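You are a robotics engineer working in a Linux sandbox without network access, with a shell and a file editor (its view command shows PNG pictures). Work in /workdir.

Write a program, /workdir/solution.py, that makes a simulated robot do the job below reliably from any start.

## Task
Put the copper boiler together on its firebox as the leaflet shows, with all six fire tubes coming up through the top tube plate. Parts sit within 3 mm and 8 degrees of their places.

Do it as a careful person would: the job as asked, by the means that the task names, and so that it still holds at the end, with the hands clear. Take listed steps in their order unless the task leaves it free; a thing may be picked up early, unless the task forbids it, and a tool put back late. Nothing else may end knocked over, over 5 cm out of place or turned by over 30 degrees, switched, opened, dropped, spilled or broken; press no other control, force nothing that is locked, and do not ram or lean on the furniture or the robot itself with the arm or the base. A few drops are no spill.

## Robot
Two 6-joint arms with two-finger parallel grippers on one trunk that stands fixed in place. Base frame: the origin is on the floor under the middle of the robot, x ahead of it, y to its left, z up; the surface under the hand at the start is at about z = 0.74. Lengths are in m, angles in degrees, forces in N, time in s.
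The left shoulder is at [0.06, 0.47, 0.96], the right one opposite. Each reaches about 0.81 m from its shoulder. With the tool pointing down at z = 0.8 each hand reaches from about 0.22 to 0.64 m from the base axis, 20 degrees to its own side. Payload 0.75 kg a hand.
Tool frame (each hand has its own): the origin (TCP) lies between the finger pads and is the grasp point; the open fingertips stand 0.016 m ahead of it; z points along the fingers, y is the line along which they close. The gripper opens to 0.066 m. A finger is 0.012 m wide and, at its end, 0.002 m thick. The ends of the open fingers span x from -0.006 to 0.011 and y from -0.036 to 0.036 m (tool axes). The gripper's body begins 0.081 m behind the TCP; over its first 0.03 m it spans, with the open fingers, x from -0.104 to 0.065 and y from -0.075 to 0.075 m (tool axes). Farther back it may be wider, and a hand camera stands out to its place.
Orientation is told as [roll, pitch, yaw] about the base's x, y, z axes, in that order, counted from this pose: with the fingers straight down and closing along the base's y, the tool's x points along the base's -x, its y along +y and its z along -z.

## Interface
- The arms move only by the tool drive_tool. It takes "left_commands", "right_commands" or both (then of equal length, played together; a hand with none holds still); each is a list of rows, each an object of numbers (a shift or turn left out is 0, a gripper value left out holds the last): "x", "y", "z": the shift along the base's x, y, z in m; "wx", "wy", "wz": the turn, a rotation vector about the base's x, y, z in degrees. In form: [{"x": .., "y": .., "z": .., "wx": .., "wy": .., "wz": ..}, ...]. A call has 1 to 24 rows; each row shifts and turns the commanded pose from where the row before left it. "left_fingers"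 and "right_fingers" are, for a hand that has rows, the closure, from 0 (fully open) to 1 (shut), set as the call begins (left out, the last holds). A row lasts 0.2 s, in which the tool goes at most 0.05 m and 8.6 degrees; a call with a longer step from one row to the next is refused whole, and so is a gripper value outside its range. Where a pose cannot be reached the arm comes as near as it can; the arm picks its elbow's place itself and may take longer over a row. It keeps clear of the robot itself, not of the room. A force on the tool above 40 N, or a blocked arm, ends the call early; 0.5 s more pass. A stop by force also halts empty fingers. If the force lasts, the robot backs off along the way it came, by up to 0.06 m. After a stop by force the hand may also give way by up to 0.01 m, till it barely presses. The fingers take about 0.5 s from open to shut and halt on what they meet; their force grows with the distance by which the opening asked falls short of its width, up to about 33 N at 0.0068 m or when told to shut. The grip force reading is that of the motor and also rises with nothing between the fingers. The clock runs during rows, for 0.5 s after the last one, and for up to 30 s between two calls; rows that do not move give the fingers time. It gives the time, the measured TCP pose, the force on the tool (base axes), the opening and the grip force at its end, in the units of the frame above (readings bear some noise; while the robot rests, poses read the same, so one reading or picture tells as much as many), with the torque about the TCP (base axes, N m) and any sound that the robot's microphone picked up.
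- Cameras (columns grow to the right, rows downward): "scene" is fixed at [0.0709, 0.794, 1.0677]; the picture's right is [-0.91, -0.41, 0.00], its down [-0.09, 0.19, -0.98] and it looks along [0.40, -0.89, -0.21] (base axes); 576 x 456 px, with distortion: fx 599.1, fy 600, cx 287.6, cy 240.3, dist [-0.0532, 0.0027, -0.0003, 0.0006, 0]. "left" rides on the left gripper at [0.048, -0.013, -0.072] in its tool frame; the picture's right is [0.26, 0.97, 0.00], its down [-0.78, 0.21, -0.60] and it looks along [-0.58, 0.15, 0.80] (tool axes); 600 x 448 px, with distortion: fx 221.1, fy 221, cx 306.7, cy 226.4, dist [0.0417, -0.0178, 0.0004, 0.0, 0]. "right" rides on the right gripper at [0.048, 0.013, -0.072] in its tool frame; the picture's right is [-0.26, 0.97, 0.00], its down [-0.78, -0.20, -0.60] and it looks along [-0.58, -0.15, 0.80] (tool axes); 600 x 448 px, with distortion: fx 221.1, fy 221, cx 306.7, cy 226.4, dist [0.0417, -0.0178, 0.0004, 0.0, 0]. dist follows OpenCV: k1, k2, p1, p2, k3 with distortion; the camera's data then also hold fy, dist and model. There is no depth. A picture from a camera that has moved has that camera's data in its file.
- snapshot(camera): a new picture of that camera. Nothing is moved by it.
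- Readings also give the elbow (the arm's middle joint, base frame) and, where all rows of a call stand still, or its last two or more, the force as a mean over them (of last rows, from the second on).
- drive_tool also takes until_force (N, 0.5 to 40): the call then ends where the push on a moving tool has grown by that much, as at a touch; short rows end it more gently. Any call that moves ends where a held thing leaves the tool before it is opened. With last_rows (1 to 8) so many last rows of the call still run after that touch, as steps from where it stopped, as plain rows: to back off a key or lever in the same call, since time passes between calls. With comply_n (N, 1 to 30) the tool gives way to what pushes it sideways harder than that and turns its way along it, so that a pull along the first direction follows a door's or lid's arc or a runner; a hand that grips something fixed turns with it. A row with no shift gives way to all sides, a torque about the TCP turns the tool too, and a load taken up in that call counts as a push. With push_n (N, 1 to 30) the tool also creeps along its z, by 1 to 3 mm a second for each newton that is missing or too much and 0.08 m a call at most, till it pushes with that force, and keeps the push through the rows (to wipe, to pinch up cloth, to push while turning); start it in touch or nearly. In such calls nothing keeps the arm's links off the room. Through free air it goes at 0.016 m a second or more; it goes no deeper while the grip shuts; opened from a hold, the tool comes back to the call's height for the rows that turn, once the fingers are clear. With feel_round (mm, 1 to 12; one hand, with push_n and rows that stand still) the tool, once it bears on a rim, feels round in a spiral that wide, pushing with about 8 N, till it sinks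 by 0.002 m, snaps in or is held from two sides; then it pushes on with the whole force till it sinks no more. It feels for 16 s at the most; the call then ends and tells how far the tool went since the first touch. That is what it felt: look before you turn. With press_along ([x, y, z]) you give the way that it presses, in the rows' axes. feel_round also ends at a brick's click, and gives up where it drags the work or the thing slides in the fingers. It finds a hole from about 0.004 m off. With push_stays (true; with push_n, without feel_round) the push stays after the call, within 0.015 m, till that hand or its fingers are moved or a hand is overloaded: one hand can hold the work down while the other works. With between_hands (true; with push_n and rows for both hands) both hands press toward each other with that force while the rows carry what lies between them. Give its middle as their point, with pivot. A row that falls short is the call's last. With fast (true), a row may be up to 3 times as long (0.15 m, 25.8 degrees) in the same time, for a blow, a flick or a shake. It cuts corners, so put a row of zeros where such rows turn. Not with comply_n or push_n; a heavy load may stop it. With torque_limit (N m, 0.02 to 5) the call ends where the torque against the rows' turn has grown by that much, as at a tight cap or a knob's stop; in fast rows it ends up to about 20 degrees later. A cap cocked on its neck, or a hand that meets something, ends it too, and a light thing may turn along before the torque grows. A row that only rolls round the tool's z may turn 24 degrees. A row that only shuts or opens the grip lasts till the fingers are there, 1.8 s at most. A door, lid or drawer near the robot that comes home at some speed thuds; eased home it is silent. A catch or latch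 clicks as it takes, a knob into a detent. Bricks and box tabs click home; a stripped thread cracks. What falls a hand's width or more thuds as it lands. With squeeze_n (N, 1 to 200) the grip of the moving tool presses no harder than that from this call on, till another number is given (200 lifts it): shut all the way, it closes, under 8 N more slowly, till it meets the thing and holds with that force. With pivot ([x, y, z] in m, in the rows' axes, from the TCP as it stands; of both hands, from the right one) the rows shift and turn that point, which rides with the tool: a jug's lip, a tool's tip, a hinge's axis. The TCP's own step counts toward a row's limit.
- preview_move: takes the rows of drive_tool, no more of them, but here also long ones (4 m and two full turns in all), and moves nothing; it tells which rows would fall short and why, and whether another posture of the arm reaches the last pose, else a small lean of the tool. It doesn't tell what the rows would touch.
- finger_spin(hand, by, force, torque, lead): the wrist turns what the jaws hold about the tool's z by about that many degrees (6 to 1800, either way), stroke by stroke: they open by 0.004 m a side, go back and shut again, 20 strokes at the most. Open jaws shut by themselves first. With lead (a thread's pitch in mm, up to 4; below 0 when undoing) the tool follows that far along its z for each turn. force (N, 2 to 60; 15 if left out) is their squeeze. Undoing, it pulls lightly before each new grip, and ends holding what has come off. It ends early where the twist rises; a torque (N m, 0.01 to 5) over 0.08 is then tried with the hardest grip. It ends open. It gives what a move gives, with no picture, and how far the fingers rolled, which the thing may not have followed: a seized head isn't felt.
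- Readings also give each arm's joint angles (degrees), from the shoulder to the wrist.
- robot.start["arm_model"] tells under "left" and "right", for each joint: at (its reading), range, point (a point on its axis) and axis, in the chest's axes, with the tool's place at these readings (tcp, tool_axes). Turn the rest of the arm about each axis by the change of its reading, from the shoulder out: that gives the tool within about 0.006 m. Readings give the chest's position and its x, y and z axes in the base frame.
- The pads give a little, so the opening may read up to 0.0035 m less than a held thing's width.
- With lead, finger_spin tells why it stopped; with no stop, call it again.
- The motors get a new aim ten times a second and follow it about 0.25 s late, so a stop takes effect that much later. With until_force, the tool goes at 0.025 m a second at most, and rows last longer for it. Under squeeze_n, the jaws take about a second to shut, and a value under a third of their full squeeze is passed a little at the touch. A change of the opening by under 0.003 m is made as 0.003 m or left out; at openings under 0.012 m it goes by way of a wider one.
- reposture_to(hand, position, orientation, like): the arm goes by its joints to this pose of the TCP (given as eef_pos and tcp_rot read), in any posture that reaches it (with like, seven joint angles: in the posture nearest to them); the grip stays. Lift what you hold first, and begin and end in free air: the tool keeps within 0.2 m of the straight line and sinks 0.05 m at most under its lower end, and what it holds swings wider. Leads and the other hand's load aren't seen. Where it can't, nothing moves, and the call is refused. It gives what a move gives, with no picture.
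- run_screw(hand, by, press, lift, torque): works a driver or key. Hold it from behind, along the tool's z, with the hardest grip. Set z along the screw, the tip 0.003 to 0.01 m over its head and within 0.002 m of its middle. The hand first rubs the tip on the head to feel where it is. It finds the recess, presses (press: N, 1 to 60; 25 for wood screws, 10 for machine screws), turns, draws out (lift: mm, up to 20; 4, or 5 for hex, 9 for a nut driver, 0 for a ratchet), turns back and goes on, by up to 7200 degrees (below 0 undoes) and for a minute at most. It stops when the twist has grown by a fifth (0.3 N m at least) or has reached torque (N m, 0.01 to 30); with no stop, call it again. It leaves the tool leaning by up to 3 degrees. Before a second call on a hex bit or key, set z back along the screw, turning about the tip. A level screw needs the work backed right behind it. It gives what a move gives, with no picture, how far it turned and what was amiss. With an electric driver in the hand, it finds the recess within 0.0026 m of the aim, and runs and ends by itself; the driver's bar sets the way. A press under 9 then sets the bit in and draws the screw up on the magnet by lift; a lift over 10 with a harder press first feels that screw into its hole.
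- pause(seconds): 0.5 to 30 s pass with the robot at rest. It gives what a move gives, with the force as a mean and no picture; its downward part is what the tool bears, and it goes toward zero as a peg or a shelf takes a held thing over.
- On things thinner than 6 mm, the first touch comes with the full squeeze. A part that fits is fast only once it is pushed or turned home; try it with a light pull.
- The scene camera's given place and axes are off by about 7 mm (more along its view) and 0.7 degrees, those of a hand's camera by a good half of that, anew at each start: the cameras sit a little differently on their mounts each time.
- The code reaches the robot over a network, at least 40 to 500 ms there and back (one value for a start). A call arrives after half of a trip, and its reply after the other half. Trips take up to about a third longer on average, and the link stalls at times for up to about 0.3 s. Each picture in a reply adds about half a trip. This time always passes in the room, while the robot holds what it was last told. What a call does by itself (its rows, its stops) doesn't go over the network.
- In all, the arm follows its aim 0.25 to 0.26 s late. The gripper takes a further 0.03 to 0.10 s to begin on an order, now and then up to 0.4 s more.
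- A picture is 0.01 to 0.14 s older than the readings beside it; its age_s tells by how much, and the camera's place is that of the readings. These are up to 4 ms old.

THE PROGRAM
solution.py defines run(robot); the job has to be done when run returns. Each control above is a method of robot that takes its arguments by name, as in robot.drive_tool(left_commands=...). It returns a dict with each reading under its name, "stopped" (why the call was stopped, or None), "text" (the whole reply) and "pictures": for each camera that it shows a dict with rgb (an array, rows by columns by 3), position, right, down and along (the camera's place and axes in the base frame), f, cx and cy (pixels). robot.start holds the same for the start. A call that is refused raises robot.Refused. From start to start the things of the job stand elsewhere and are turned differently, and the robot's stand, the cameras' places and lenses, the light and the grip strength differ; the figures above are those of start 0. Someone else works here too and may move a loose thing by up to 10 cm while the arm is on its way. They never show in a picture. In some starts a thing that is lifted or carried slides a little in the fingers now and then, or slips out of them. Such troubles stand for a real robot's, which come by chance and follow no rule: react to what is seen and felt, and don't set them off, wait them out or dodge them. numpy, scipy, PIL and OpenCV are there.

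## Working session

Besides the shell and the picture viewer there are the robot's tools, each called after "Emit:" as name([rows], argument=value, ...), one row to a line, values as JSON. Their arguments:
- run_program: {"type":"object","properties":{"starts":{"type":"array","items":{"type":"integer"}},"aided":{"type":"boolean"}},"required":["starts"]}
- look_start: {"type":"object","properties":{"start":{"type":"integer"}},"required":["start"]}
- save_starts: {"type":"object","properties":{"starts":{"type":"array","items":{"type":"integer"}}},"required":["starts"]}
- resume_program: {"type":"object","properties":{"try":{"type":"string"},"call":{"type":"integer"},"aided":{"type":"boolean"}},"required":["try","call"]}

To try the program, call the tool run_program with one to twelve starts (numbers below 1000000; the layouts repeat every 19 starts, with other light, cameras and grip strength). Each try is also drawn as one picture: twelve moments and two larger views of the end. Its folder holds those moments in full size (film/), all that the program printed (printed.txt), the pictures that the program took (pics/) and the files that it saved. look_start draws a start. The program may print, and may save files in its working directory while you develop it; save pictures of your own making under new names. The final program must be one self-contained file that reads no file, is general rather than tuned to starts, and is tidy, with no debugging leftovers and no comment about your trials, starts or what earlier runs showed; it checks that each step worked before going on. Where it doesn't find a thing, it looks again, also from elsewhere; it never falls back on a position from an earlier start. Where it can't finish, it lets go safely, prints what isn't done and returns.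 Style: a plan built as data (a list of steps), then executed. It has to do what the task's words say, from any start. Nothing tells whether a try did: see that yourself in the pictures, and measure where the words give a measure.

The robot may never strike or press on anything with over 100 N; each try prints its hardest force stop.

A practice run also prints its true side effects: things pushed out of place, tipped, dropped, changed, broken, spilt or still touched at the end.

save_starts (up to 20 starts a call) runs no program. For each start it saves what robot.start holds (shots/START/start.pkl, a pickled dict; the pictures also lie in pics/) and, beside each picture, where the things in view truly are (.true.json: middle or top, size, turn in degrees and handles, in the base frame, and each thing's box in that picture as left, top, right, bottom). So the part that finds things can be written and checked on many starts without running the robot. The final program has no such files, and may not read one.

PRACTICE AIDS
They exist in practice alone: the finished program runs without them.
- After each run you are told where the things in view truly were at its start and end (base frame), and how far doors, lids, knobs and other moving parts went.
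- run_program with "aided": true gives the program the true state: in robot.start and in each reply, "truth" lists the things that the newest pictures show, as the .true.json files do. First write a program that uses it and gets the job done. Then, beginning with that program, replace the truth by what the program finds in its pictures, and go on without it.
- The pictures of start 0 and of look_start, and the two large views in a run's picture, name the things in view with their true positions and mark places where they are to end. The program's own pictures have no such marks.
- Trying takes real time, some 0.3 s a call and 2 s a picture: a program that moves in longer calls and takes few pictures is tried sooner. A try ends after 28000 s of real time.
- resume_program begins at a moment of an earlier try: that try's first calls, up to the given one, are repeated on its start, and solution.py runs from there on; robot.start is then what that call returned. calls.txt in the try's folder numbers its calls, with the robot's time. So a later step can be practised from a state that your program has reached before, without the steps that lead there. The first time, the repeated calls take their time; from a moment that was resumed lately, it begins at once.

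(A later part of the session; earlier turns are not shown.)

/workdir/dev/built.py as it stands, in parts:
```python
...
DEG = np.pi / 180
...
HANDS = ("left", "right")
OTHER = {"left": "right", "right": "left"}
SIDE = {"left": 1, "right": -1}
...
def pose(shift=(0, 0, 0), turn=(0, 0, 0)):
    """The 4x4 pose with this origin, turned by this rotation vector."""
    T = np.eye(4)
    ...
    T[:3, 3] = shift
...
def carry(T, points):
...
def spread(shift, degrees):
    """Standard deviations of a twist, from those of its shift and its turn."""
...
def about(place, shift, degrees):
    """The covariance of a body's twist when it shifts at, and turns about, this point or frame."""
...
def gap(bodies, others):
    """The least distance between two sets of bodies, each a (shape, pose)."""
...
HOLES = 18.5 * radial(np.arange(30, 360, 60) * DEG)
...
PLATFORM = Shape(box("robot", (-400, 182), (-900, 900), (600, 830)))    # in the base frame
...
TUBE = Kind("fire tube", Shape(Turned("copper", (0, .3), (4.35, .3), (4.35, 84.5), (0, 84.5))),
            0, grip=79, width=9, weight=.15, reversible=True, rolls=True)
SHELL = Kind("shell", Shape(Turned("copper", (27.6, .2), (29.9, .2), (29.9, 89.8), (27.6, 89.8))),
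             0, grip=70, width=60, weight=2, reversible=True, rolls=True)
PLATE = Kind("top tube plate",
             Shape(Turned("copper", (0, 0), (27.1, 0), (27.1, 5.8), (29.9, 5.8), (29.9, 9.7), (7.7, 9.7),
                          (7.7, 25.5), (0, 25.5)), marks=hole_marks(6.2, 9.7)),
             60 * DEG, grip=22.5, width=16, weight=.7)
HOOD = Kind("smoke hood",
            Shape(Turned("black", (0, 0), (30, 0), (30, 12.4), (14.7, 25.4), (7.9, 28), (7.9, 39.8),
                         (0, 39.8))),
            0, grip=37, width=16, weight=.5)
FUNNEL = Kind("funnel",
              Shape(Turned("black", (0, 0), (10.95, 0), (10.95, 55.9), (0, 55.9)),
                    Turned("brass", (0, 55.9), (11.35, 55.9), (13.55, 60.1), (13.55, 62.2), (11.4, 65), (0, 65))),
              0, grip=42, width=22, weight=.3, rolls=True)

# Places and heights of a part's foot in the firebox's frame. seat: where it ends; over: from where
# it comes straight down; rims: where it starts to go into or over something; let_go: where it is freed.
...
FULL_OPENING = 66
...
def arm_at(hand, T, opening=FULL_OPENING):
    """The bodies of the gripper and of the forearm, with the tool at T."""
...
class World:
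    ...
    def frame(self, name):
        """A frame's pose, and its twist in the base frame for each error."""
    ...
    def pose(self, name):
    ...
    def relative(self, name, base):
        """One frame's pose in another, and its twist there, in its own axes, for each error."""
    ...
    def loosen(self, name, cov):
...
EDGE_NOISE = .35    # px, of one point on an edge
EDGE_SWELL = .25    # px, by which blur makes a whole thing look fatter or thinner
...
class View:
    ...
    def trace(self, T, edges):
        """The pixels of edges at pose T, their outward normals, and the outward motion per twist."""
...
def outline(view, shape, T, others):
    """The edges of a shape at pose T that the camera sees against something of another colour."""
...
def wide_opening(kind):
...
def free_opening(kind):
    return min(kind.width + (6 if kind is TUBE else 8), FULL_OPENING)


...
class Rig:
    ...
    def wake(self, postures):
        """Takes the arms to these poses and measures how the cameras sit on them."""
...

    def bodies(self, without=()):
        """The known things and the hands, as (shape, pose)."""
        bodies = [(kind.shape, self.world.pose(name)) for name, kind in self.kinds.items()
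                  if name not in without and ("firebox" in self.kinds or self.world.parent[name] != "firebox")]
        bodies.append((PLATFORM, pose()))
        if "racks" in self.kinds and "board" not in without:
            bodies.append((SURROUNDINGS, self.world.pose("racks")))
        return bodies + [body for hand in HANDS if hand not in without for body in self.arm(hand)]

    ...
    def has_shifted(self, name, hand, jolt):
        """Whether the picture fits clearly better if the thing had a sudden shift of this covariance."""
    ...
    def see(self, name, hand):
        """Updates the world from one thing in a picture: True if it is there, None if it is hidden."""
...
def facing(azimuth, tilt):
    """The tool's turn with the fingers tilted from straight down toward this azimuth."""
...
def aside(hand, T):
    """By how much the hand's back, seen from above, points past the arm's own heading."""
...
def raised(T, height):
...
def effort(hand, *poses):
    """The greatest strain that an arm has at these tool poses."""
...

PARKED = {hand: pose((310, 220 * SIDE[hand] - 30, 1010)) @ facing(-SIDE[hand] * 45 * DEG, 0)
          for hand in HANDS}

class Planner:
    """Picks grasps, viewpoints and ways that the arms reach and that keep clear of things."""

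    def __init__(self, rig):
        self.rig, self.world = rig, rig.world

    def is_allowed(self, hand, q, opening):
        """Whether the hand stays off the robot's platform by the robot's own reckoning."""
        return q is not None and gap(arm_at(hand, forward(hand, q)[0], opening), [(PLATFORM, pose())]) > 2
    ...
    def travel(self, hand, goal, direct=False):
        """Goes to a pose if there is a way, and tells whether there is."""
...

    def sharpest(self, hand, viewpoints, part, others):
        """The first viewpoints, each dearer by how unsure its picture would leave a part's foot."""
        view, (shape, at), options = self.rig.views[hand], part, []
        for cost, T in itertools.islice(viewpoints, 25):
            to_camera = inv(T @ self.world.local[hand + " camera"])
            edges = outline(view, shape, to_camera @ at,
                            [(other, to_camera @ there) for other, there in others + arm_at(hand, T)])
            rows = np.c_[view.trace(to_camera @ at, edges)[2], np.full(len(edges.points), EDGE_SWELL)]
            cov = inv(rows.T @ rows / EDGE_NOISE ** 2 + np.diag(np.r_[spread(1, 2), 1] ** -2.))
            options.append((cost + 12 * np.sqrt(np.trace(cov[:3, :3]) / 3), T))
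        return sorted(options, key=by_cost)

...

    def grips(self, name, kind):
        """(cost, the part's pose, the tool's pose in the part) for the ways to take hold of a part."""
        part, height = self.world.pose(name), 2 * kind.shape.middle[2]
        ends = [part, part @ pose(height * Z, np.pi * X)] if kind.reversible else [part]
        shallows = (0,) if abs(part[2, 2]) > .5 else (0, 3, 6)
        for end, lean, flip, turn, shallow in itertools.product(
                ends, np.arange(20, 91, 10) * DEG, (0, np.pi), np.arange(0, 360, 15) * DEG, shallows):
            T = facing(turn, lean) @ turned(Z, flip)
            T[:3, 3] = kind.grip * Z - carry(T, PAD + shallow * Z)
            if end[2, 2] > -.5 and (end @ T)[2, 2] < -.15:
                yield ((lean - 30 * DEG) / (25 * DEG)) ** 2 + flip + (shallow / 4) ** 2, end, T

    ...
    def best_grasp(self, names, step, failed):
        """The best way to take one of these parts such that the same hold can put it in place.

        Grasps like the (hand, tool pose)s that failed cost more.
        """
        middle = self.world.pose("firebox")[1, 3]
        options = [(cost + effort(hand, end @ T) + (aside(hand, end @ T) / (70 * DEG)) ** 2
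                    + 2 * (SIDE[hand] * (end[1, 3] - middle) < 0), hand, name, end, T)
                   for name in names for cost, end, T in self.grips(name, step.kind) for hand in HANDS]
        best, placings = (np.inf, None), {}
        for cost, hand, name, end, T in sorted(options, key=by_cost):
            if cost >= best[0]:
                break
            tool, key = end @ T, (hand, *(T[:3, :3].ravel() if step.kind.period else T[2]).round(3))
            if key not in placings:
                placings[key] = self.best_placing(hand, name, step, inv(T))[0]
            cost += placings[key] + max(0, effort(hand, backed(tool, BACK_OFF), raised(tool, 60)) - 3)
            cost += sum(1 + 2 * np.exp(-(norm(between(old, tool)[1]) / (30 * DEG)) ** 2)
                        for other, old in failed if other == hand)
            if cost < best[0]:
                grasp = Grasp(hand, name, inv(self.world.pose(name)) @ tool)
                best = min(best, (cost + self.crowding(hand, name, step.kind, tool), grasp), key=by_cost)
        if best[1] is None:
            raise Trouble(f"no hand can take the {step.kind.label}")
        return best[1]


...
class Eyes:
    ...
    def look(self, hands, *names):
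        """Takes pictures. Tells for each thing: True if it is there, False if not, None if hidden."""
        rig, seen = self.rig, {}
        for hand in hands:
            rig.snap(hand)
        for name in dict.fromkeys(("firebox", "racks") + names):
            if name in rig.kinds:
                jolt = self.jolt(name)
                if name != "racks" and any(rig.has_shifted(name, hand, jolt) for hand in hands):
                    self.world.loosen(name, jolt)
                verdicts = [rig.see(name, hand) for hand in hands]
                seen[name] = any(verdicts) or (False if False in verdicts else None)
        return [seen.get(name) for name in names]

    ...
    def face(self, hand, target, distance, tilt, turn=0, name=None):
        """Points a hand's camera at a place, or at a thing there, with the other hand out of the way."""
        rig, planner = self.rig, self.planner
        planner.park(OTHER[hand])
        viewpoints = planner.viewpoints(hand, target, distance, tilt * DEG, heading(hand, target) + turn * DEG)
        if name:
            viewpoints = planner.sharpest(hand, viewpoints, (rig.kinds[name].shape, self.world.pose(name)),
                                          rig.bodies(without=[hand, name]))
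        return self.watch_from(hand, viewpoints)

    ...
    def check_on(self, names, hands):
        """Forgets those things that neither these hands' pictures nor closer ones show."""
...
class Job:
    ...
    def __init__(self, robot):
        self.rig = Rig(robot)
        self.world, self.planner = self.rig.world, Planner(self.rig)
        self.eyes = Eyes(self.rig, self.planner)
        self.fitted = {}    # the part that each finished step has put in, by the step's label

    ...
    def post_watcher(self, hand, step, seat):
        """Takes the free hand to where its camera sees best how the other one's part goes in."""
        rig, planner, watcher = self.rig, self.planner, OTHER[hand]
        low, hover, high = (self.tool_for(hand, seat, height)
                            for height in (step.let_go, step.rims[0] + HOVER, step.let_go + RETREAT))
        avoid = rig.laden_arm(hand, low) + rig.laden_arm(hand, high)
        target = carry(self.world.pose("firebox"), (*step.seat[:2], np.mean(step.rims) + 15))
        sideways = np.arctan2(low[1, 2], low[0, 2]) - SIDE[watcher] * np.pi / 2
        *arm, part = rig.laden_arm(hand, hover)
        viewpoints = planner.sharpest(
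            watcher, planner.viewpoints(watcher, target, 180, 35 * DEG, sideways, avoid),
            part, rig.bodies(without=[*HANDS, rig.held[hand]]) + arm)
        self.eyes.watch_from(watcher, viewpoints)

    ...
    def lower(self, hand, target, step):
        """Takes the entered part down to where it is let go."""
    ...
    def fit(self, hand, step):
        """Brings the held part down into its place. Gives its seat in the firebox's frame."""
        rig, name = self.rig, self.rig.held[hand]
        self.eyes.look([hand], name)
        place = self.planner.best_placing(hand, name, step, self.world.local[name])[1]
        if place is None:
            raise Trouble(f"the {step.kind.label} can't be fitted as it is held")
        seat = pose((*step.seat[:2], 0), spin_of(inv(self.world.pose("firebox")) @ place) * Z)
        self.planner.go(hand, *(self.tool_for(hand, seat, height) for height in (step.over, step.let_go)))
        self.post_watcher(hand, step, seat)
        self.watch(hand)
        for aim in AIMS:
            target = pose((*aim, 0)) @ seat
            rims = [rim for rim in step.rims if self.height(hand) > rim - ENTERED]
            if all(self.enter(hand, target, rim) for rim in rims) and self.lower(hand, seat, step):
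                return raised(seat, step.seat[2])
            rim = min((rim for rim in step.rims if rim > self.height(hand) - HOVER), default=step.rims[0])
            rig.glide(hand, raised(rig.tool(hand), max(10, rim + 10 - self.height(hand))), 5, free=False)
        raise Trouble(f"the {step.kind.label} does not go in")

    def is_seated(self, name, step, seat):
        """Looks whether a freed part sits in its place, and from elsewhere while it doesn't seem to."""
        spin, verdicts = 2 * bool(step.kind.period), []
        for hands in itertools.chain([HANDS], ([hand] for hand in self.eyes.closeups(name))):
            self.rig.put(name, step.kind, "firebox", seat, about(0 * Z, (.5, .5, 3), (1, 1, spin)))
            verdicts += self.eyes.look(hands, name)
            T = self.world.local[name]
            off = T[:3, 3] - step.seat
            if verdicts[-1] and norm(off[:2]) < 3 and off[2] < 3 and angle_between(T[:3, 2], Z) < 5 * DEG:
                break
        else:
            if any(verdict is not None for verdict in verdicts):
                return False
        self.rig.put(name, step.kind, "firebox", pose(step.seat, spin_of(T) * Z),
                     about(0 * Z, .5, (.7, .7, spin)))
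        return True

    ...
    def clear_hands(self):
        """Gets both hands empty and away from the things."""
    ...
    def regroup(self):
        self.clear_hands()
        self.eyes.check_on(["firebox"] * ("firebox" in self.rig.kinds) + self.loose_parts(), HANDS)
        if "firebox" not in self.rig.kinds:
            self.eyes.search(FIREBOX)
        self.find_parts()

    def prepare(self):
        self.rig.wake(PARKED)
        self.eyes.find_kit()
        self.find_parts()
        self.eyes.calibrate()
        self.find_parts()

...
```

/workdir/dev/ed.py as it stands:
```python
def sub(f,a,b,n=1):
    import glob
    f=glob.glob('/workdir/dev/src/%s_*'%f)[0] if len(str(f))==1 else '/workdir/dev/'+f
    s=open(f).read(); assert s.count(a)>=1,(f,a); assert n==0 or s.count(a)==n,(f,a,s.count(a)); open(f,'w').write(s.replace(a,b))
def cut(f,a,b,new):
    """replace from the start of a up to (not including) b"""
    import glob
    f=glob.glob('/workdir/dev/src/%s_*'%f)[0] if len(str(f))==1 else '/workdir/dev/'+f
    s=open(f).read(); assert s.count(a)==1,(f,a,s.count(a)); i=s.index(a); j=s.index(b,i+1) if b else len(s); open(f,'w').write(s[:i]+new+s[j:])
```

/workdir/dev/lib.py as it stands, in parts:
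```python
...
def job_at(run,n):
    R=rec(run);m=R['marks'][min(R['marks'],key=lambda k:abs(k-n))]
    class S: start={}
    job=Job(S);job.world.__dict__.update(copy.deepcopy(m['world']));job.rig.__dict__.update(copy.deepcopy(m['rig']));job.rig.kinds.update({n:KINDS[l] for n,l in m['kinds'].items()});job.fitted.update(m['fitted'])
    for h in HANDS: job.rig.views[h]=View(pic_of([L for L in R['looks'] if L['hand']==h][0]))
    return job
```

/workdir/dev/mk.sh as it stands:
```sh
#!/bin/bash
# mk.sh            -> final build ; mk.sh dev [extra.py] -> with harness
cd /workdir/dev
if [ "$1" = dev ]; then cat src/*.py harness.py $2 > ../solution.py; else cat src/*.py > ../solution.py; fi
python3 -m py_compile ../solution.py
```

View /workdir/v/a.png

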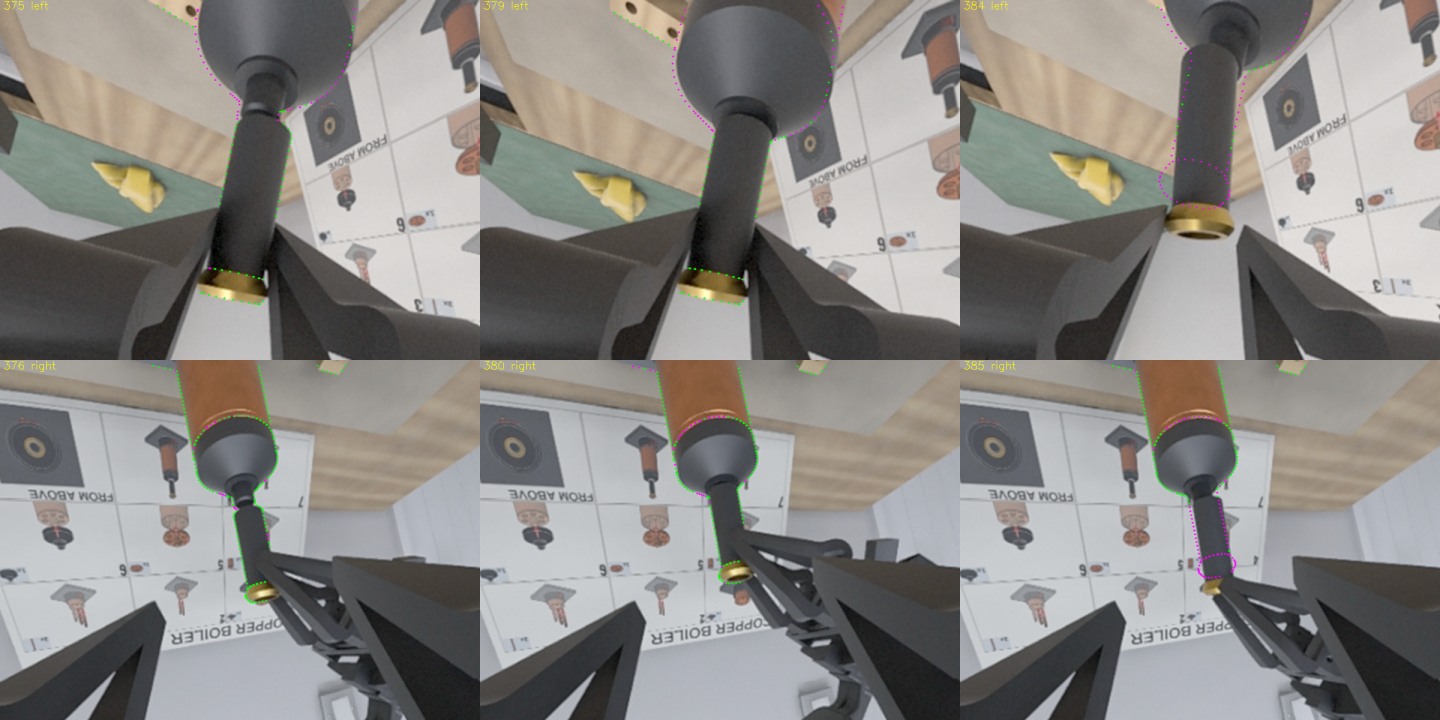

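```bash
cd /workdir/dev; export OMP_NUM_THREADS=1; python3 - <<'E'
from ed import *
sub(5,'''    return min(kind.width + (6 if kind is TUBE else 8), FULL_OPENING)
''','''    """The opening that frees a part; between the tubes there is little room."""
    return kind.width + 6 if kind is TUBE else wide_opening(kind)
''')
sub(2,'0, grip=37, width=16','0, grip=39.3, width=16')
cut(2,'# Places and heights of a part',None,'''# on: what the part goes into or onto. The rest tells where its foot is in the firebox's frame.
# seat: where it ends; over: from where it comes straight down; rims: where it starts to go into or
# over something; let_go: where it is freed.
Step = namedtuple("Step", "label kind on seat over rims let_go")
PLAN = [*(Step(f"fire tube {number}", TUBE, "firebox", HOLES[hole] + 54 * Z, 150, (70,), 62)
          for number, hole in enumerate((0, 5, 4, 1, 2, 3), 1)),
        Step("shell", SHELL, "firebox", 44 * Z, 160, (139, 70), 45),
        Step("top tube plate", PLATE, "shell", 128 * Z, 165, (139,), 128),
        Step("smoke hood", HOOD, "top tube plate", 138 * Z, 178, (150,), 138),
        Step("funnel", FUNNEL, "smoke hood", 164.5 * Z, 200, (178,), 165)]
''')
cut(6,'    def sharpest(','    def grips(','''    def doubt(self, hand, T, names, bodies):
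        """How unsure (mm) a picture with the tool at T would leave the feet of the named bodies."""
        view, to_camera, total = self.rig.views[hand], inv(T @ self.world.local[hand + " camera"]), 0
        bodies = [(shape, to_camera @ at) for shape, at in [*names, *bodies, *arm_at(hand, T)]]
        for i, (shape, at) in enumerate(bodies[:len(names)]):
            edges = outline(view, shape, at, bodies[:i] + bodies[i + 1:])
            rows = np.c_[view.trace(at, edges)[2], np.full(len(edges.points), EDGE_SWELL)]
            cov = inv(rows.T @ rows / EDGE_NOISE ** 2 + np.diag(np.r_[spread(1, 2), 1] ** -2.))
            total += np.sqrt(np.trace(cov[:3, :3]) / 3)
        return total

    def sharpest(self, hand, viewpoints, wanted, others):
        """The first viewpoints, sorted anew by how well they show the wanted bodies among the others."""
        return sorted(((cost + 12 * self.doubt(hand, T, wanted, others), T)
                       for cost, T in itertools.islice(viewpoints, 30)), key=by_cost)

    def placings(self, hand, step, in_hand, margin):
        """(cost, the part's pose when let go) for the turns about its axis that the arm reaches."""
        firebox, options = self.world.pose("firebox"), []
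        for turn in np.arange(0, 2 * np.pi - 1e-6, step.kind.period or 15 * DEG):
            part = firebox @ pose((*step.seat[:2], step.let_go), turn * Z)
            T = part @ inv(in_hand)
            cost = effort(hand, T, raised(T, step.rims[0] + 20 - step.let_go))
            if cost + effort(hand, raised(T, step.over + 20 * margin - step.let_go)) < np.inf:
                options.append((cost + (aside(hand, T) / (35 * DEG)) ** 2, part))
        return sorted(options, key=by_cost)

    def best_placing(self, hand, name, step, in_hand, margin):
        """The cheapest placing where the opened fingers keep clear, as (cost, the part's pose).

        With a margin of 1 it stays possible if the part comes to lie a little differently in the hand.
        """
        best, bodies = (np.inf, None), self.rig.bodies(without=[*HANDS, name])
        for cost, part in self.placings(hand, step, in_hand, margin):
            if cost < best[0]:
                room = gap(arm_at(hand, part @ inv(in_hand), free_opening(step.kind)), bodies)
                if room > 2 * margin - 1.5:
                    best = min(best, (cost + max(0, 4 - room) / 2, part), key=by_cost)
        return best

''')
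sub(6,'''    def doubt(self, hand, T, names, bodies):
        """How unsure (mm) a picture with the tool at T would leave the feet of the named bodies."""''','''    def doubt(self, hand, T, wanted, others):
        """How unsure (mm) a picture with the tool at T would leave the wanted bodies' feet."""''')
sub(6,'[*names, *bodies, *arm_at','[*wanted, *others, *arm_at');sub(6,'bodies[:len(names)]','bodies[:len(wanted)]')
sub(6,'self.best_placing(hand, name, step, inv(T))[0]','self.best_placing(hand, name, step, inv(T), 1)[0]')
cut(6,'PARKED = {','class Planner','''OVERVIEW = {hand: pose((310, 220 * SIDE[hand] - 30, 1010)) @ facing(-SIDE[hand] * 45 * DEG, 0)
            for hand in HANDS}
PARKED = {hand: pose((260, 320 * SIDE[hand], 1010)) @ facing(-SIDE[hand] * 40 * DEG, 0) for hand in HANDS}


''')
sub(5,'''    def bodies(self, without=()):''','''    def body(self, name):
        return self.kinds[name].shape, self.world.pose(name)

    def is_mounted(self, name):
        return self.world.parent[name] == "firebox"

    def bodies(self, without=()):''')
cut(5,'        bodies = [(kind.shape, self.world.pose(name)) for','        bodies.append((PLATFORM','''        bodies = [self.body(name) for name in self.kinds
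                  if name not in without and ("firebox" in self.kinds or not self.is_mounted(name))]
''')
sub(7,'''(rig.kinds[name].shape, self.world.pose(name)),
                                          rig.bodies(without=[hand, name]))''','''[rig.body(name)], rig.bodies(without=[hand, name]))''')
cut(7,'        for name in dict.fromkeys(("firebox", "racks") + names):','        return [seen.get','''        stack = [name for name in rig.kinds if rig.is_mounted(name) and rig.kinds[name] is not TUBE]
        landmarks = ["firebox", "racks"] + [name for name in stack if name not in names]
        for name in dict.fromkeys(landmarks + list(names)):
            if name in rig.kinds and ("firebox" in rig.kinds or not rig.is_mounted(name)):
                if name != "racks" and not rig.is_mounted(name):
                    jolt = self.jolt(name)
                    if any(rig.has_shifted(name, hand, jolt) for hand in hands):
                        self.world.loosen(name, jolt)
                verdicts = [rig.see(name, hand) for hand in hands]
                seen[name] = any(verdicts) or (False if False in verdicts else None)
''')
sub(8,'''            part, rig.bodies(without=[*HANDS, rig.held[hand]]) + arm)''','''            [part, rig.body(mate)], rig.bodies(without=[*HANDS, rig.held[hand], mate]) + arm)''')
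sub(8,'''        rig, planner, watcher = self.rig, self.planner, OTHER[hand]
''','''        rig, planner, watcher, mate = self.rig, self.planner, OTHER[hand], self.fitted[step.on]
''')
sub(8,'''self.fitted = {}    # the part that each finished step has put in, by the step's label''','''self.fitted = {"firebox": "firebox"}    # what each finished step has put in, by its label''')
sub(8,'self.world.local[name])[1]','self.world.local[name], 0)[1]')
sub(8,'''            target = pose((*aim, 0)) @ seat
''','''            mate = self.world.relative(self.fitted[step.on], "firebox")[0]
            top = carry(mate, (step.rims[-1] - mate[2, 3]) * Z)
            target = pose((*(top[:2] + aim), 0)) @ seat
''')
sub(8,'self.lower(hand, seat, step)','self.lower(hand, target, step)')
sub(8,'about(0 * Z, (.5, .5, 3), (1, 1, spin)))','about(0 * Z, (1, 1, 3), (1.5, 1.5, spin)))')
sub(8,'self.rig.wake(PARKED)','self.rig.wake(OVERVIEW)')
sub(8,'''        self.clear_hands()
        self.eyes.check_on(''','''        self.clear_hands()
        for hand in HANDS:
            self.planner.travel(hand, OVERVIEW[hand])
        self.eyes.check_on(''')
sub('lib.py',"job.fitted.update(m['fitted'])","job.fitted.update(m['fitted'])")
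E
(python3 t9.py 017_start7 017_start12 017_start10 018_start16 018_start11 018_start2 & python3 t9.py 017_start8 017_start14 017_start1 018_start0 018_start9 018_start17; wait) | sed 's/\[route . [0-9] [01]\..s\] //g'
```

```text
017_start8 | r20 w14 | r20 w12 | r20 w13 | l50 w13 | r30 w16 | r30 w16 | l60 w9 | r30 w12 | r20 w14 | r30 w14 cpu 20 drives 107
017_start7 | r20 w14 | r20 w13 | r20 w14 | l40 w13 | r30 w16 | l40 w16 | l40 w11 | r30 w13 | r20 w15 | l50 w12 cpu 24 drives 106
017_start12 | r20 w13 | r20 w13 | r20 w13 | l40 w13 | r20 w16 | r20 w15 | l50 w10 | r30 w12 | r20 w14 | l50 w13 cpu 22 drives 108
017_start14 | l30 w13 | r20 w12 | r20 w13 | l20 w13 | r20 w15 | l30 w16 | l30 w10 | r30 w13 | r30 w14 | l30 w14 cpu 26 drives 116
017_start1 | r30 w14 | r20 w13 | r20 w14 | l30 w14 | l30 w15 | l30 w16 | l40 w11 | r30 w12 | r20 w15 | l40 w14 cpu 26 drives 106
017_start10 | r20 w12 | r20 w13 | r20 w13 | l20 w12 | l20 w15 | l20 w15 | l20 w10 | r30 w13 | r20 w14 | l30 w14 cpu 28 drives 114
018_start0 | r30 w14 | r20 w13 | r20 w14 | l30 w14 | l30 w15 | l30 w16 | l40 w11 | r40 w12 | r20 w15 | l40 w12 cpu 23 drives 106
018_start16 | r20 w13 | r20 w12 | r20 w13 | l20 w13 | l20 w15 | l20 w16 | l20 w11 | r30 w12 | r20 w14 | l70 w11 cpu 27 drives 106
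018_start9 | l20 w12 | r20 w13 | r20 w13 | l20 w13 | r20 w15 | l20 w16 | l20 w10 | r30 w13 | r20 w14 | l30 w13 cpu 26 drives 114
018_start11 | r20 w14 | r20 w13 | r20 w14 | l30 w14 | l30 w15 | l40 w16 | l40 w10 | r30 w13 | r20 w15 | l50 w12 cpu 25 drives 106
018_start17 | l30 w14 | r20 w12 | r20 w13 | l30 w14 | r20 w15 | l30 w16 | l40 w11 | r40 w12 | r20 w13 | l40 w12 cpu 23 drives 111
018_start2 | l20 w12 | r20 w12 | r20 w13 | l20 w13 | r20 w15 | l20 w16 | l20 w10 | r20 w12 | r20 w13 | l30 w13 cpu 25 drives 113
```

```bash
cd /workdir/dev; ./mk.sh dev
```

```text
(no output)
```

Emit:
run_program(starts=[7,11,2,4,29,33,35,24,32,34,27,20], aided=true)

```text
start 7: the program ran to its end; ended at 891 s after 406 calls; force stops 0; side effects: none; picture: runs/019_start7/film.png
truly, at the start (base frame, m): copper fire tube middle [0.421, 0.052, 0.795], turned -90.0 degrees; copper fire tube middle [0.421, -0.218, 0.795], turned -90.0 degrees; copper fire tube middle [0.455, 0.052, 0.795], turned -90.0 degrees; copper fire tube middle [0.455, -0.218, 0.795], turned -90.0 degrees; copper fire tube middle [0.489, 0.052, 0.795], turned -90.0 degrees; copper fire tube middle [0.489, -0.218, 0.795], turned -90.0 degrees; copper boiler shell middle [0.479, 0.154, 0.794], turned -64.0 degrees; top tube plate middle [0.379, -0.418, 0.759], turned 121.0 degrees; black smoke hood middle [0.482, -0.371, 0.769], turned -17.0 degrees; brass topped funnel pipe middle [0.383, 0.218, 0.781], turned -96.0 degrees; boiler kit board middle [0.435, -0.083, 0.754], turned -90.0 degrees; boiler firebox middle [0.485, -0.083, 0.784], turned -90.0 degrees; boiler leaflet middle [0.701, -0.071, 0.873], turned -90.0 degrees
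truly, at the end (base frame, m): copper boiler shell middle [0.485, -0.083, 0.838], turned -129.0 degrees; top tube plate middle [0.484, -0.083, 0.89], turned -150.0 degrees; black smoke hood middle [0.484, -0.083, 0.907], turned 55.0 degrees; brass topped funnel pipe middle [0.484, -0.083, 0.946], turned -150.0 degrees; boiler kit board middle [0.435, -0.083, 0.754], turned -90.0 degrees; boiler firebox middle [0.485, -0.083, 0.784], turned -90.0 degrees
[274] top tube plate: the top tube plate is not where it was.
[406] The boiler is put together.
calls 406 strokes 12 cpu 84

start 11: the program ran to its end; ended at 894 s after 381 calls; force stops 0; side effects: none; picture: runs/019_start11/film.png
truly, at the start (base frame, m): copper fire tube middle [0.371, 0.052, 0.795], turned -90.0 degrees; copper fire tube middle [0.371, -0.218, 0.795], turned -90.0 degrees; copper fire tube middle [0.405, 0.052, 0.795], turned -90.0 degrees; copper fire tube middle [0.405, -0.218, 0.795], turned -90.0 degrees; copper fire tube middle [0.439, 0.052, 0.795], turned -90.0 degrees; copper fire tube middle [0.439, -0.218, 0.795], turned -90.0 degrees; copper boiler shell middle [0.501, 0.218, 0.794], turned 158.0 degrees; top tube plate middle [0.368, -0.363, 0.762], turned -60.0 degrees; black smoke hood middle [0.499, -0.326, 0.769], turned -111.0 degrees; brass topped funnel pipe middle [0.333, 0.271, 0.752], turned 11.0 degrees; boiler firebox middle [0.435, -0.083, 0.784], turned -90.0 degrees; boiler kit board middle [0.385, -0.083, 0.754], turned -90.0 degrees; boiler leaflet middle [0.649, -0.099, 0.873], turned -89.0 degrees
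truly, at the end (base frame, m): copper boiler shell middle [0.435, -0.083, 0.838], turned 169.0 degrees; top tube plate middle [0.436, -0.084, 0.89], turned 29.0 degrees; black smoke hood middle [0.436, -0.084, 0.907], turned -53.0 degrees; brass topped funnel pipe middle [0.436, -0.084, 0.946], turned 174.0 degrees; boiler kit board middle [0.385, -0.083, 0.754], turned -90.0 degrees; boiler firebox middle [0.435, -0.083, 0.784], turned -90.0 degrees
[381] The boiler is put together.
calls 381 strokes 14 cpu 93

start 2: the program ran to its end; ended at 829 s after 367 calls; force stops 0; side effects: none; picture: runs/019_start2/film.png
truly, at the start (base frame, m): copper fire tube middle [0.321, 0.102, 0.795], turned -90.0 degrees; copper fire tube middle [0.321, -0.168, 0.795], turned -90.0 degrees; copper fire tube middle [0.355, 0.102, 0.795], turned -90.0 degrees; copper fire tube middle [0.355, -0.168, 0.795], turned -90.0 degrees; copper fire tube middle [0.389, 0.102, 0.795], turned -90.0 degrees; copper fire tube middle [0.389, -0.168, 0.795], turned -90.0 degrees; copper boiler shell middle [0.369, 0.235, 0.794], turned 16.0 degrees; top tube plate middle [0.297, -0.33, 0.762], turned 12.0 degrees; black smoke hood middle [0.439, -0.319, 0.769], turned -158.0 degrees; brass topped funnel pipe middle [0.376, 0.307, 0.772], turned 172.0 degrees; boiler firebox middle [0.385, -0.033, 0.784], turned -90.0 degrees; boiler kit board middle [0.335, -0.033, 0.754], turned -90.0 degrees; boiler leaflet middle [0.599, -0.026, 0.873], turned -89.0 degrees
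truly, at the end (base frame, m): copper boiler shell middle [0.385, -0.033, 0.838], turned -46.0 degrees; top tube plate middle [0.385, -0.034, 0.89], turned 90.0 degrees; black smoke hood middle [0.385, -0.034, 0.907], turned -76.0 degrees; brass topped funnel pipe middle [0.385, -0.034, 0.946], turned -161.0 degrees; boiler firebox middle [0.385, -0.033, 0.784], turned -90.0 degrees; boiler kit board middle [0.335, -0.033, 0.754], turned -90.0 degrees
[367] The boiler is put together.
calls 367 strokes 11 cpu 69

start 4: the program ran to its end; ended at 783 s after 376 calls; force stops 0; side effects: none; picture: runs/019_start4/film.png
truly, at the start (base frame, m): copper fire tube middle [0.371, 0.052, 0.795], turned -90.0 degrees; copper fire tube middle [0.371, -0.218, 0.795], turned -90.0 degrees; copper fire tube middle [0.405, 0.052, 0.795], turned -90.0 degrees; copper fire tube middle [0.405, -0.218, 0.795], turned -90.0 degrees; copper fire tube middle [0.439, 0.052, 0.795], turned -90.0 degrees; copper fire tube middle [0.439, -0.218, 0.795], turned -90.0 degrees; copper boiler shell middle [0.503, 0.209, 0.794], turned 94.0 degrees; top tube plate middle [0.343, -0.395, 0.762], turned -39.0 degrees; black smoke hood middle [0.464, -0.382, 0.769], turned 165.0 degrees; brass topped funnel pipe middle [0.395, 0.177, 0.781], turned 70.0 degrees; boiler firebox middle [0.435, -0.083, 0.784], turned -90.0 degrees; boiler kit board middle [0.385, -0.083, 0.754], turned -90.0 degrees; boiler leaflet middle [0.648, -0.134, 0.873], turned -90.0 degrees
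truly, at the end (base frame, m): copper boiler shell middle [0.435, -0.083, 0.838], turned 107.0 degrees; top tube plate middle [0.435, -0.082, 0.89], turned 30.0 degrees; black smoke hood middle [0.435, -0.082, 0.907], turned -115.0 degrees; brass topped funnel pipe middle [0.435, -0.082, 0.946], turned 3.0 degrees; boiler kit board middle [0.385, -0.083, 0.754], turned -90.0 degrees; boiler firebox middle [0.435, -0.083, 0.784], turned -90.0 degrees
[376] The boiler is put together.
calls 376 strokes 11 cpu 84

start 29: the program ran to its end; ended at 856 s after 391 calls; force stops 0; side effects: none; picture: runs/019_start29/film.png
truly, at the start (base frame, m): copper fire tube middle [0.271, 0.152, 0.795], turned -90.0 degrees; copper fire tube middle [0.271, -0.118, 0.795], turned -90.0 degrees; copper fire tube middle [0.305, 0.152, 0.795], turned -90.0 degrees; copper fire tube middle [0.305, -0.118, 0.795], turned -90.0 degrees; copper fire tube middle [0.339, 0.152, 0.795], turned -90.0 degrees; copper fire tube middle [0.339, -0.118, 0.795], turned -90.0 degrees; copper boiler shell middle [0.35, 0.3, 0.794], turned 41.0 degrees; top tube plate middle [0.235, -0.301, 0.762], turned 65.0 degrees; black smoke hood middle [0.392, -0.235, 0.769], turned 132.0 degrees; brass topped funnel pipe middle [0.282, 0.321, 0.781], turned -179.0 degrees; boiler firebox middle [0.335, 0.017, 0.784], turned -90.0 degrees; boiler leaflet middle [0.544, 0.039, 0.873], turned -89.0 degrees; boiler kit board middle [0.285, 0.017, 0.754], turned -90.0 degrees
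truly, at the end (base frame, m): copper boiler shell middle [0.335, 0.017, 0.838], turned -29.0 degrees; top tube plate middle [0.336, 0.017, 0.89], turned 30.0 degrees; black smoke hood middle [0.336, 0.017, 0.907], turned -158.0 degrees; brass topped funnel pipe middle [0.336, 0.016, 0.946], turned -136.0 degrees; boiler firebox middle [0.335, 0.017, 0.784], turned -90.0 degrees; boiler kit board middle [0.285, 0.017, 0.754], turned -90.0 degrees; yellow duster middle [0.278, -0.675, 0.766], its own corners [[0.254, -0.721, 0.741], [0.168, -0.661, 0.744], [0.313, -0.682, 0.81], [0.329, -0.762, 0.747]], 19% lying open; boiler leaflet middle [0.544, 0.039, 0.873], turned -89.0 degrees
[391] The boiler is put together.
calls 391 strokes 13 cpu 87

start 33: the program ran to its end; ended at 926 s after 383 calls; force stops 0; side effects: none; picture: runs/019_start33/film.png
truly, at the start (base frame, m): copper fire tube middle [0.321, 0.052, 0.795], turned -90.0 degrees; copper fire tube middle [0.321, -0.218, 0.795], turned -90.0 degrees; copper fire tube middle [0.355, 0.052, 0.795], turned -90.0 degrees; copper fire tube middle [0.355, -0.218, 0.795], turned -90.0 degrees; copper fire tube middle [0.389, 0.052, 0.795], turned -90.0 degrees; copper fire tube middle [0.389, -0.218, 0.795], turned -90.0 degrees; copper boiler shell middle [0.424, 0.19, 0.794], turned 143.0 degrees; top tube plate middle [0.345, -0.415, 0.759], turned 39.0 degrees; black smoke hood middle [0.32, -0.319, 0.769], turned 73.0 degrees; brass topped funnel pipe middle [0.294, 0.191, 0.781], turned -170.0 degrees; boiler firebox middle [0.385, -0.083, 0.784], turned -90.0 degrees; boiler kit board middle [0.335, -0.083, 0.754], turned -90.0 degrees; boiler leaflet middle [0.597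, -0.083, 0.873], turned -90.0 degrees
truly, at the end (base frame, m): copper boiler shell middle [0.385, -0.083, 0.838], turned 164.0 degrees; top tube plate middle [0.386, -0.082, 0.89], turned 30.0 degrees; black smoke hood middle [0.386, -0.082, 0.907], turned 147.0 degrees; brass topped funnel pipe middle [0.386, -0.082, 0.946], turned -123.0 degrees; boiler firebox middle [0.385, -0.083, 0.784], turned -90.0 degrees; boiler kit board middle [0.335, -0.083, 0.754], turned -90.0 degrees; boiler leaflet middle [0.597, -0.083, 0.873], turned -90.0 degrees
[383] The boiler is put together.
calls 383 strokes 12 cpu 82

start 35: the program ran to its end; ended at 739 s after 373 calls; force stops 0; side effects: none; picture: runs/019_start35/film.png
truly, at the start (base frame, m): copper fire tube middle [0.321, 0.152, 0.795], turned -90.0 degrees; copper fire tube middle [0.321, -0.118, 0.795], turned -90.0 degrees; copper fire tube middle [0.355, 0.152, 0.795], turned -90.0 degrees; copper fire tube middle [0.355, -0.118, 0.795], turned -90.0 degrees; copper fire tube middle [0.389, 0.152, 0.795], turned -90.0 degrees; copper fire tube middle [0.389, -0.118, 0.795], turned -90.0 degrees; copper boiler shell middle [0.472, 0.304, 0.794], turned 172.0 degrees; top tube plate middle [0.282, -0.284, 0.762], turned -24.0 degrees; black smoke hood middle [0.387, -0.234, 0.769], turned 175.0 degrees; brass topped funnel pipe middle [0.242, 0.371, 0.752], turned 13.0 degrees; boiler firebox middle [0.385, 0.017, 0.784], turned -90.0 degrees; boiler kit board middle [0.335, 0.017, 0.754], turned -90.0 degrees; boiler leaflet middle [0.597, 0.017, 0.873], turned -90.0 degrees
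truly, at the end (base frame, m): copper boiler shell middle [0.385, 0.017, 0.838], turned 156.0 degrees; top tube plate middle [0.385, 0.017, 0.89], turned -89.0 degrees; black smoke hood middle [0.385, 0.017, 0.907], turned -113.0 degrees; brass topped funnel pipe middle [0.385, 0.016, 0.946], turned 170.0 degrees; boiler firebox middle [0.385, 0.017, 0.784], turned -90.0 degrees; boiler kit board middle [0.335, 0.017, 0.754], turned -90.0 degrees; yellow duster middle [0.328, -0.675, 0.766], its own corners [[0.304, -0.721, 0.741], [0.219, -0.661, 0.744], [0.364, -0.682, 0.81], [0.379, -0.762, 0.747]], 19% lying open
[320] funnel: no hand can take the funnel.
[373] The boiler is put together.
calls 373 strokes 11 cpu 89

start 24: the program ran to its end; ended at 927 s after 416 calls; force stops 0; side effects: none; picture: runs/019_start24/film.png
truly, at the start (base frame, m): copper fire tube middle [0.321, 0.102, 0.795], turned -90.0 degrees; copper fire tube middle [0.321, -0.168, 0.795], turned -90.0 degrees; copper fire tube middle [0.355, 0.102, 0.795], turned -90.0 degrees; copper fire tube middle [0.355, -0.168, 0.795], turned -90.0 degrees; copper fire tube middle [0.389, 0.102, 0.795], turned -90.0 degrees; copper fire tube middle [0.389, -0.168, 0.795], turned -90.0 degrees; copper boiler shell middle [0.299, 0.302, 0.791], turned -99.0 degrees; top tube plate middle [0.267, -0.288, 0.762], turned 8.0 degrees; black smoke hood middle [0.404, -0.376, 0.765], turned -117.0 degrees; brass topped funnel pipe middle [0.456, 0.279, 0.781], turned -34.0 degrees; boiler firebox middle [0.385, -0.033, 0.784], turned -90.0 degrees; boiler kit board middle [0.335, -0.033, 0.754], turned -90.0 degrees; boiler leaflet middle [0.597, -0.033, 0.873], turned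 -90.0 degrees
truly, at the end (base frame, m): copper boiler shell middle [0.385, -0.033, 0.838], turned -90.0 degrees; top tube plate middle [0.385, -0.033, 0.89], turned -89.0 degrees; black smoke hood middle [0.385, -0.033, 0.907], turned -113.0 degrees; brass topped funnel pipe middle [0.385, -0.034, 0.946], turned -106.0 degrees; boiler firebox middle [0.385, -0.033, 0.784], turned -90.0 degrees; boiler kit board middle [0.335, -0.033, 0.754], turned -90.0 degrees
[416] The boiler is put together.
calls 416 strokes 11 cpu 97

start 32: the program ran to its end; ended at 811 s after 353 calls; force stops 0; side effects: none; picture: runs/019_start32/film.png
truly, at the start (base frame, m): copper fire tube middle [0.371, 0.102, 0.795], turned -90.0 degrees; copper fire tube middle [0.371, -0.168, 0.795], turned -90.0 degrees; copper fire tube middle [0.405, 0.102, 0.795], turned -90.0 degrees; copper fire tube middle [0.405, -0.168, 0.795], turned -90.0 degrees; copper fire tube middle [0.439, 0.102, 0.795], turned -90.0 degrees; copper fire tube middle [0.439, -0.168, 0.795], turned -90.0 degrees; copper boiler shell middle [0.522, 0.28, 0.791], turned 158.0 degrees; top tube plate middle [0.324, -0.279, 0.762], turned -112.0 degrees; black smoke hood middle [0.453, -0.363, 0.767], turned -164.0 degrees; brass topped funnel pipe middle [0.446, 0.236, 0.781], turned 170.0 degrees; boiler firebox middle [0.435, -0.033, 0.784], turned -90.0 degrees; boiler kit board middle [0.385, -0.033, 0.754], turned -90.0 degrees; boiler leaflet middle [0.651, -0.035, 0.873], turned -90.0 degrees
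truly, at the end (base frame, m): copper boiler shell middle [0.435, -0.033, 0.838], turned 128.0 degrees; top tube plate middle [0.435, -0.033, 0.89], turned -30.0 degrees; black smoke hood middle [0.436, -0.033, 0.907], turned -174.0 degrees; brass topped funnel pipe middle [0.435, -0.033, 0.946], turned 93.0 degrees; boiler kit board middle [0.385, -0.033, 0.754], turned -90.0 degrees; boiler firebox middle [0.435, -0.033, 0.784], turned -90.0 degrees
[353] The boiler is put together.
calls 353 strokes 11 cpu 76

start 34: the program ran to its end; ended at 726 s after 362 calls; force stops 0; side effects: none; picture: runs/019_start34/film.png
truly, at the start (base frame, m): copper fire tube middle [0.371, 0.052, 0.795], turned -90.0 degrees; copper fire tube middle [0.371, -0.218, 0.795], turned -90.0 degrees; copper fire tube middle [0.405, 0.052, 0.795], turned -90.0 degrees; copper fire tube middle [0.405, -0.218, 0.795], turned -90.0 degrees; copper fire tube middle [0.439, 0.052, 0.795], turned -90.0 degrees; copper fire tube middle [0.439, -0.218, 0.795], turned -90.0 degrees; copper boiler shell middle [0.343, 0.158, 0.794], turned 33.0 degrees; top tube plate middle [0.325, -0.412, 0.76], turned 143.0 degrees; black smoke hood middle [0.416, -0.339, 0.769], turned 178.0 degrees; brass topped funnel pipe middle [0.311, 0.271, 0.752], turned -149.0 degrees; boiler firebox middle [0.435, -0.083, 0.784], turned -90.0 degrees; boiler kit board middle [0.385, -0.083, 0.754], turned -90.0 degrees; boiler leaflet middle [0.647, -0.083, 0.873], turned -90.0 degrees
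truly, at the end (base frame, m): copper boiler shell middle [0.435, -0.084, 0.838], turned 73.0 degrees; top tube plate middle [0.435, -0.084, 0.89], turned 90.0 degrees; black smoke hood middle [0.435, -0.085, 0.907], turned -111.0 degrees; brass topped funnel pipe middle [0.435, -0.085, 0.946], turned 70.0 degrees; boiler kit board middle [0.385, -0.083, 0.754], turned -90.0 degrees; boiler firebox middle [0.435, -0.083, 0.784], turned -90.0 degrees
[362] The boiler is put together.
calls 362 strokes 11 cpu 83

start 27: the program ran to its end; ended at 733 s after 366 calls; force stops 0; side effects: none; picture: runs/019_start27/film.png
truly, at the start (base frame, m): copper fire tube middle [0.421, 0.002, 0.795], turned -90.0 degrees; copper fire tube middle [0.421, -0.268, 0.795], turned -90.0 degrees; copper fire tube middle [0.455, 0.002, 0.795], turned -90.0 degrees; copper fire tube middle [0.455, -0.268, 0.795], turned -90.0 degrees; copper fire tube middle [0.489, 0.002, 0.795], turned -90.0 degrees; copper fire tube middle [0.489, -0.268, 0.795], turned -90.0 degrees; copper boiler shell middle [0.458, 0.142, 0.794], turned 146.0 degrees; top tube plate middle [0.391, -0.401, 0.762], turned -158.0 degrees; black smoke hood middle [0.559, -0.412, 0.769], turned 28.0 degrees; brass topped funnel pipe middle [0.353, 0.129, 0.781], turned -100.0 degrees; boiler firebox middle [0.485, -0.133, 0.784], turned -90.0 degrees; boiler kit board middle [0.435, -0.133, 0.754], turned -90.0 degrees; boiler leaflet middle [0.697, -0.133, 0.873], turned -90.0 degrees
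truly, at the end (base frame, m): copper boiler shell middle [0.485, -0.133, 0.838], turned 162.0 degrees; top tube plate middle [0.486, -0.132, 0.89], turned -90.0 degrees; black smoke hood middle [0.486, -0.132, 0.907], turned 79.0 degrees; brass topped funnel pipe middle [0.486, -0.132, 0.946], turned -121.0 degrees; boiler kit board middle [0.435, -0.133, 0.754], turned -90.0 degrees; boiler firebox middle [0.485, -0.133, 0.784], turned -90.0 degrees
[366] The boiler is put together.
calls 366 strokes 11 cpu 73

start 20: the program ran to its end; ended at 719 s after 365 calls; force stops 0; side effects: none; picture: runs/019_start20/film.png
truly, at the start (base frame, m): copper fire tube middle [0.421, 0.102, 0.795], turned -90.0 degrees; copper fire tube middle [0.421, -0.168, 0.795], turned -90.0 degrees; copper fire tube middle [0.455, 0.102, 0.795], turned -90.0 degrees; copper fire tube middle [0.455, -0.168, 0.795], turned -90.0 degrees; copper fire tube middle [0.489, 0.102, 0.795], turned -90.0 degrees; copper fire tube middle [0.489, -0.168, 0.795], turned -90.0 degrees; copper boiler shell middle [0.367, 0.265, 0.794], turned 62.0 degrees; top tube plate middle [0.404, -0.362, 0.76], turned -25.0 degrees; black smoke hood middle [0.496, -0.332, 0.769], turned 70.0 degrees; brass topped funnel pipe middle [0.451, 0.265, 0.781], turned 94.0 degrees; boiler firebox middle [0.485, -0.033, 0.784], turned -90.0 degrees; boiler kit board middle [0.435, -0.033, 0.754], turned -90.0 degrees; boiler leaflet middle [0.697, -0.033, 0.873], turned -90.0 degrees
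truly, at the end (base frame, m): copper boiler shell middle [0.485, -0.033, 0.838], turned 81.0 degrees; top tube plate middle [0.486, -0.033, 0.89], turned -31.0 degrees; black smoke hood middle [0.486, -0.033, 0.907], turned 131.0 degrees; brass topped funnel pipe middle [0.486, -0.033, 0.946], turned 116.0 degrees; boiler kit board middle [0.435, -0.033, 0.754], turned -90.0 degrees; boiler firebox middle [0.485, -0.033, 0.784], turned -90.0 degrees
[365] The boiler is put together.
calls 365 strokes 11 cpu 76
```

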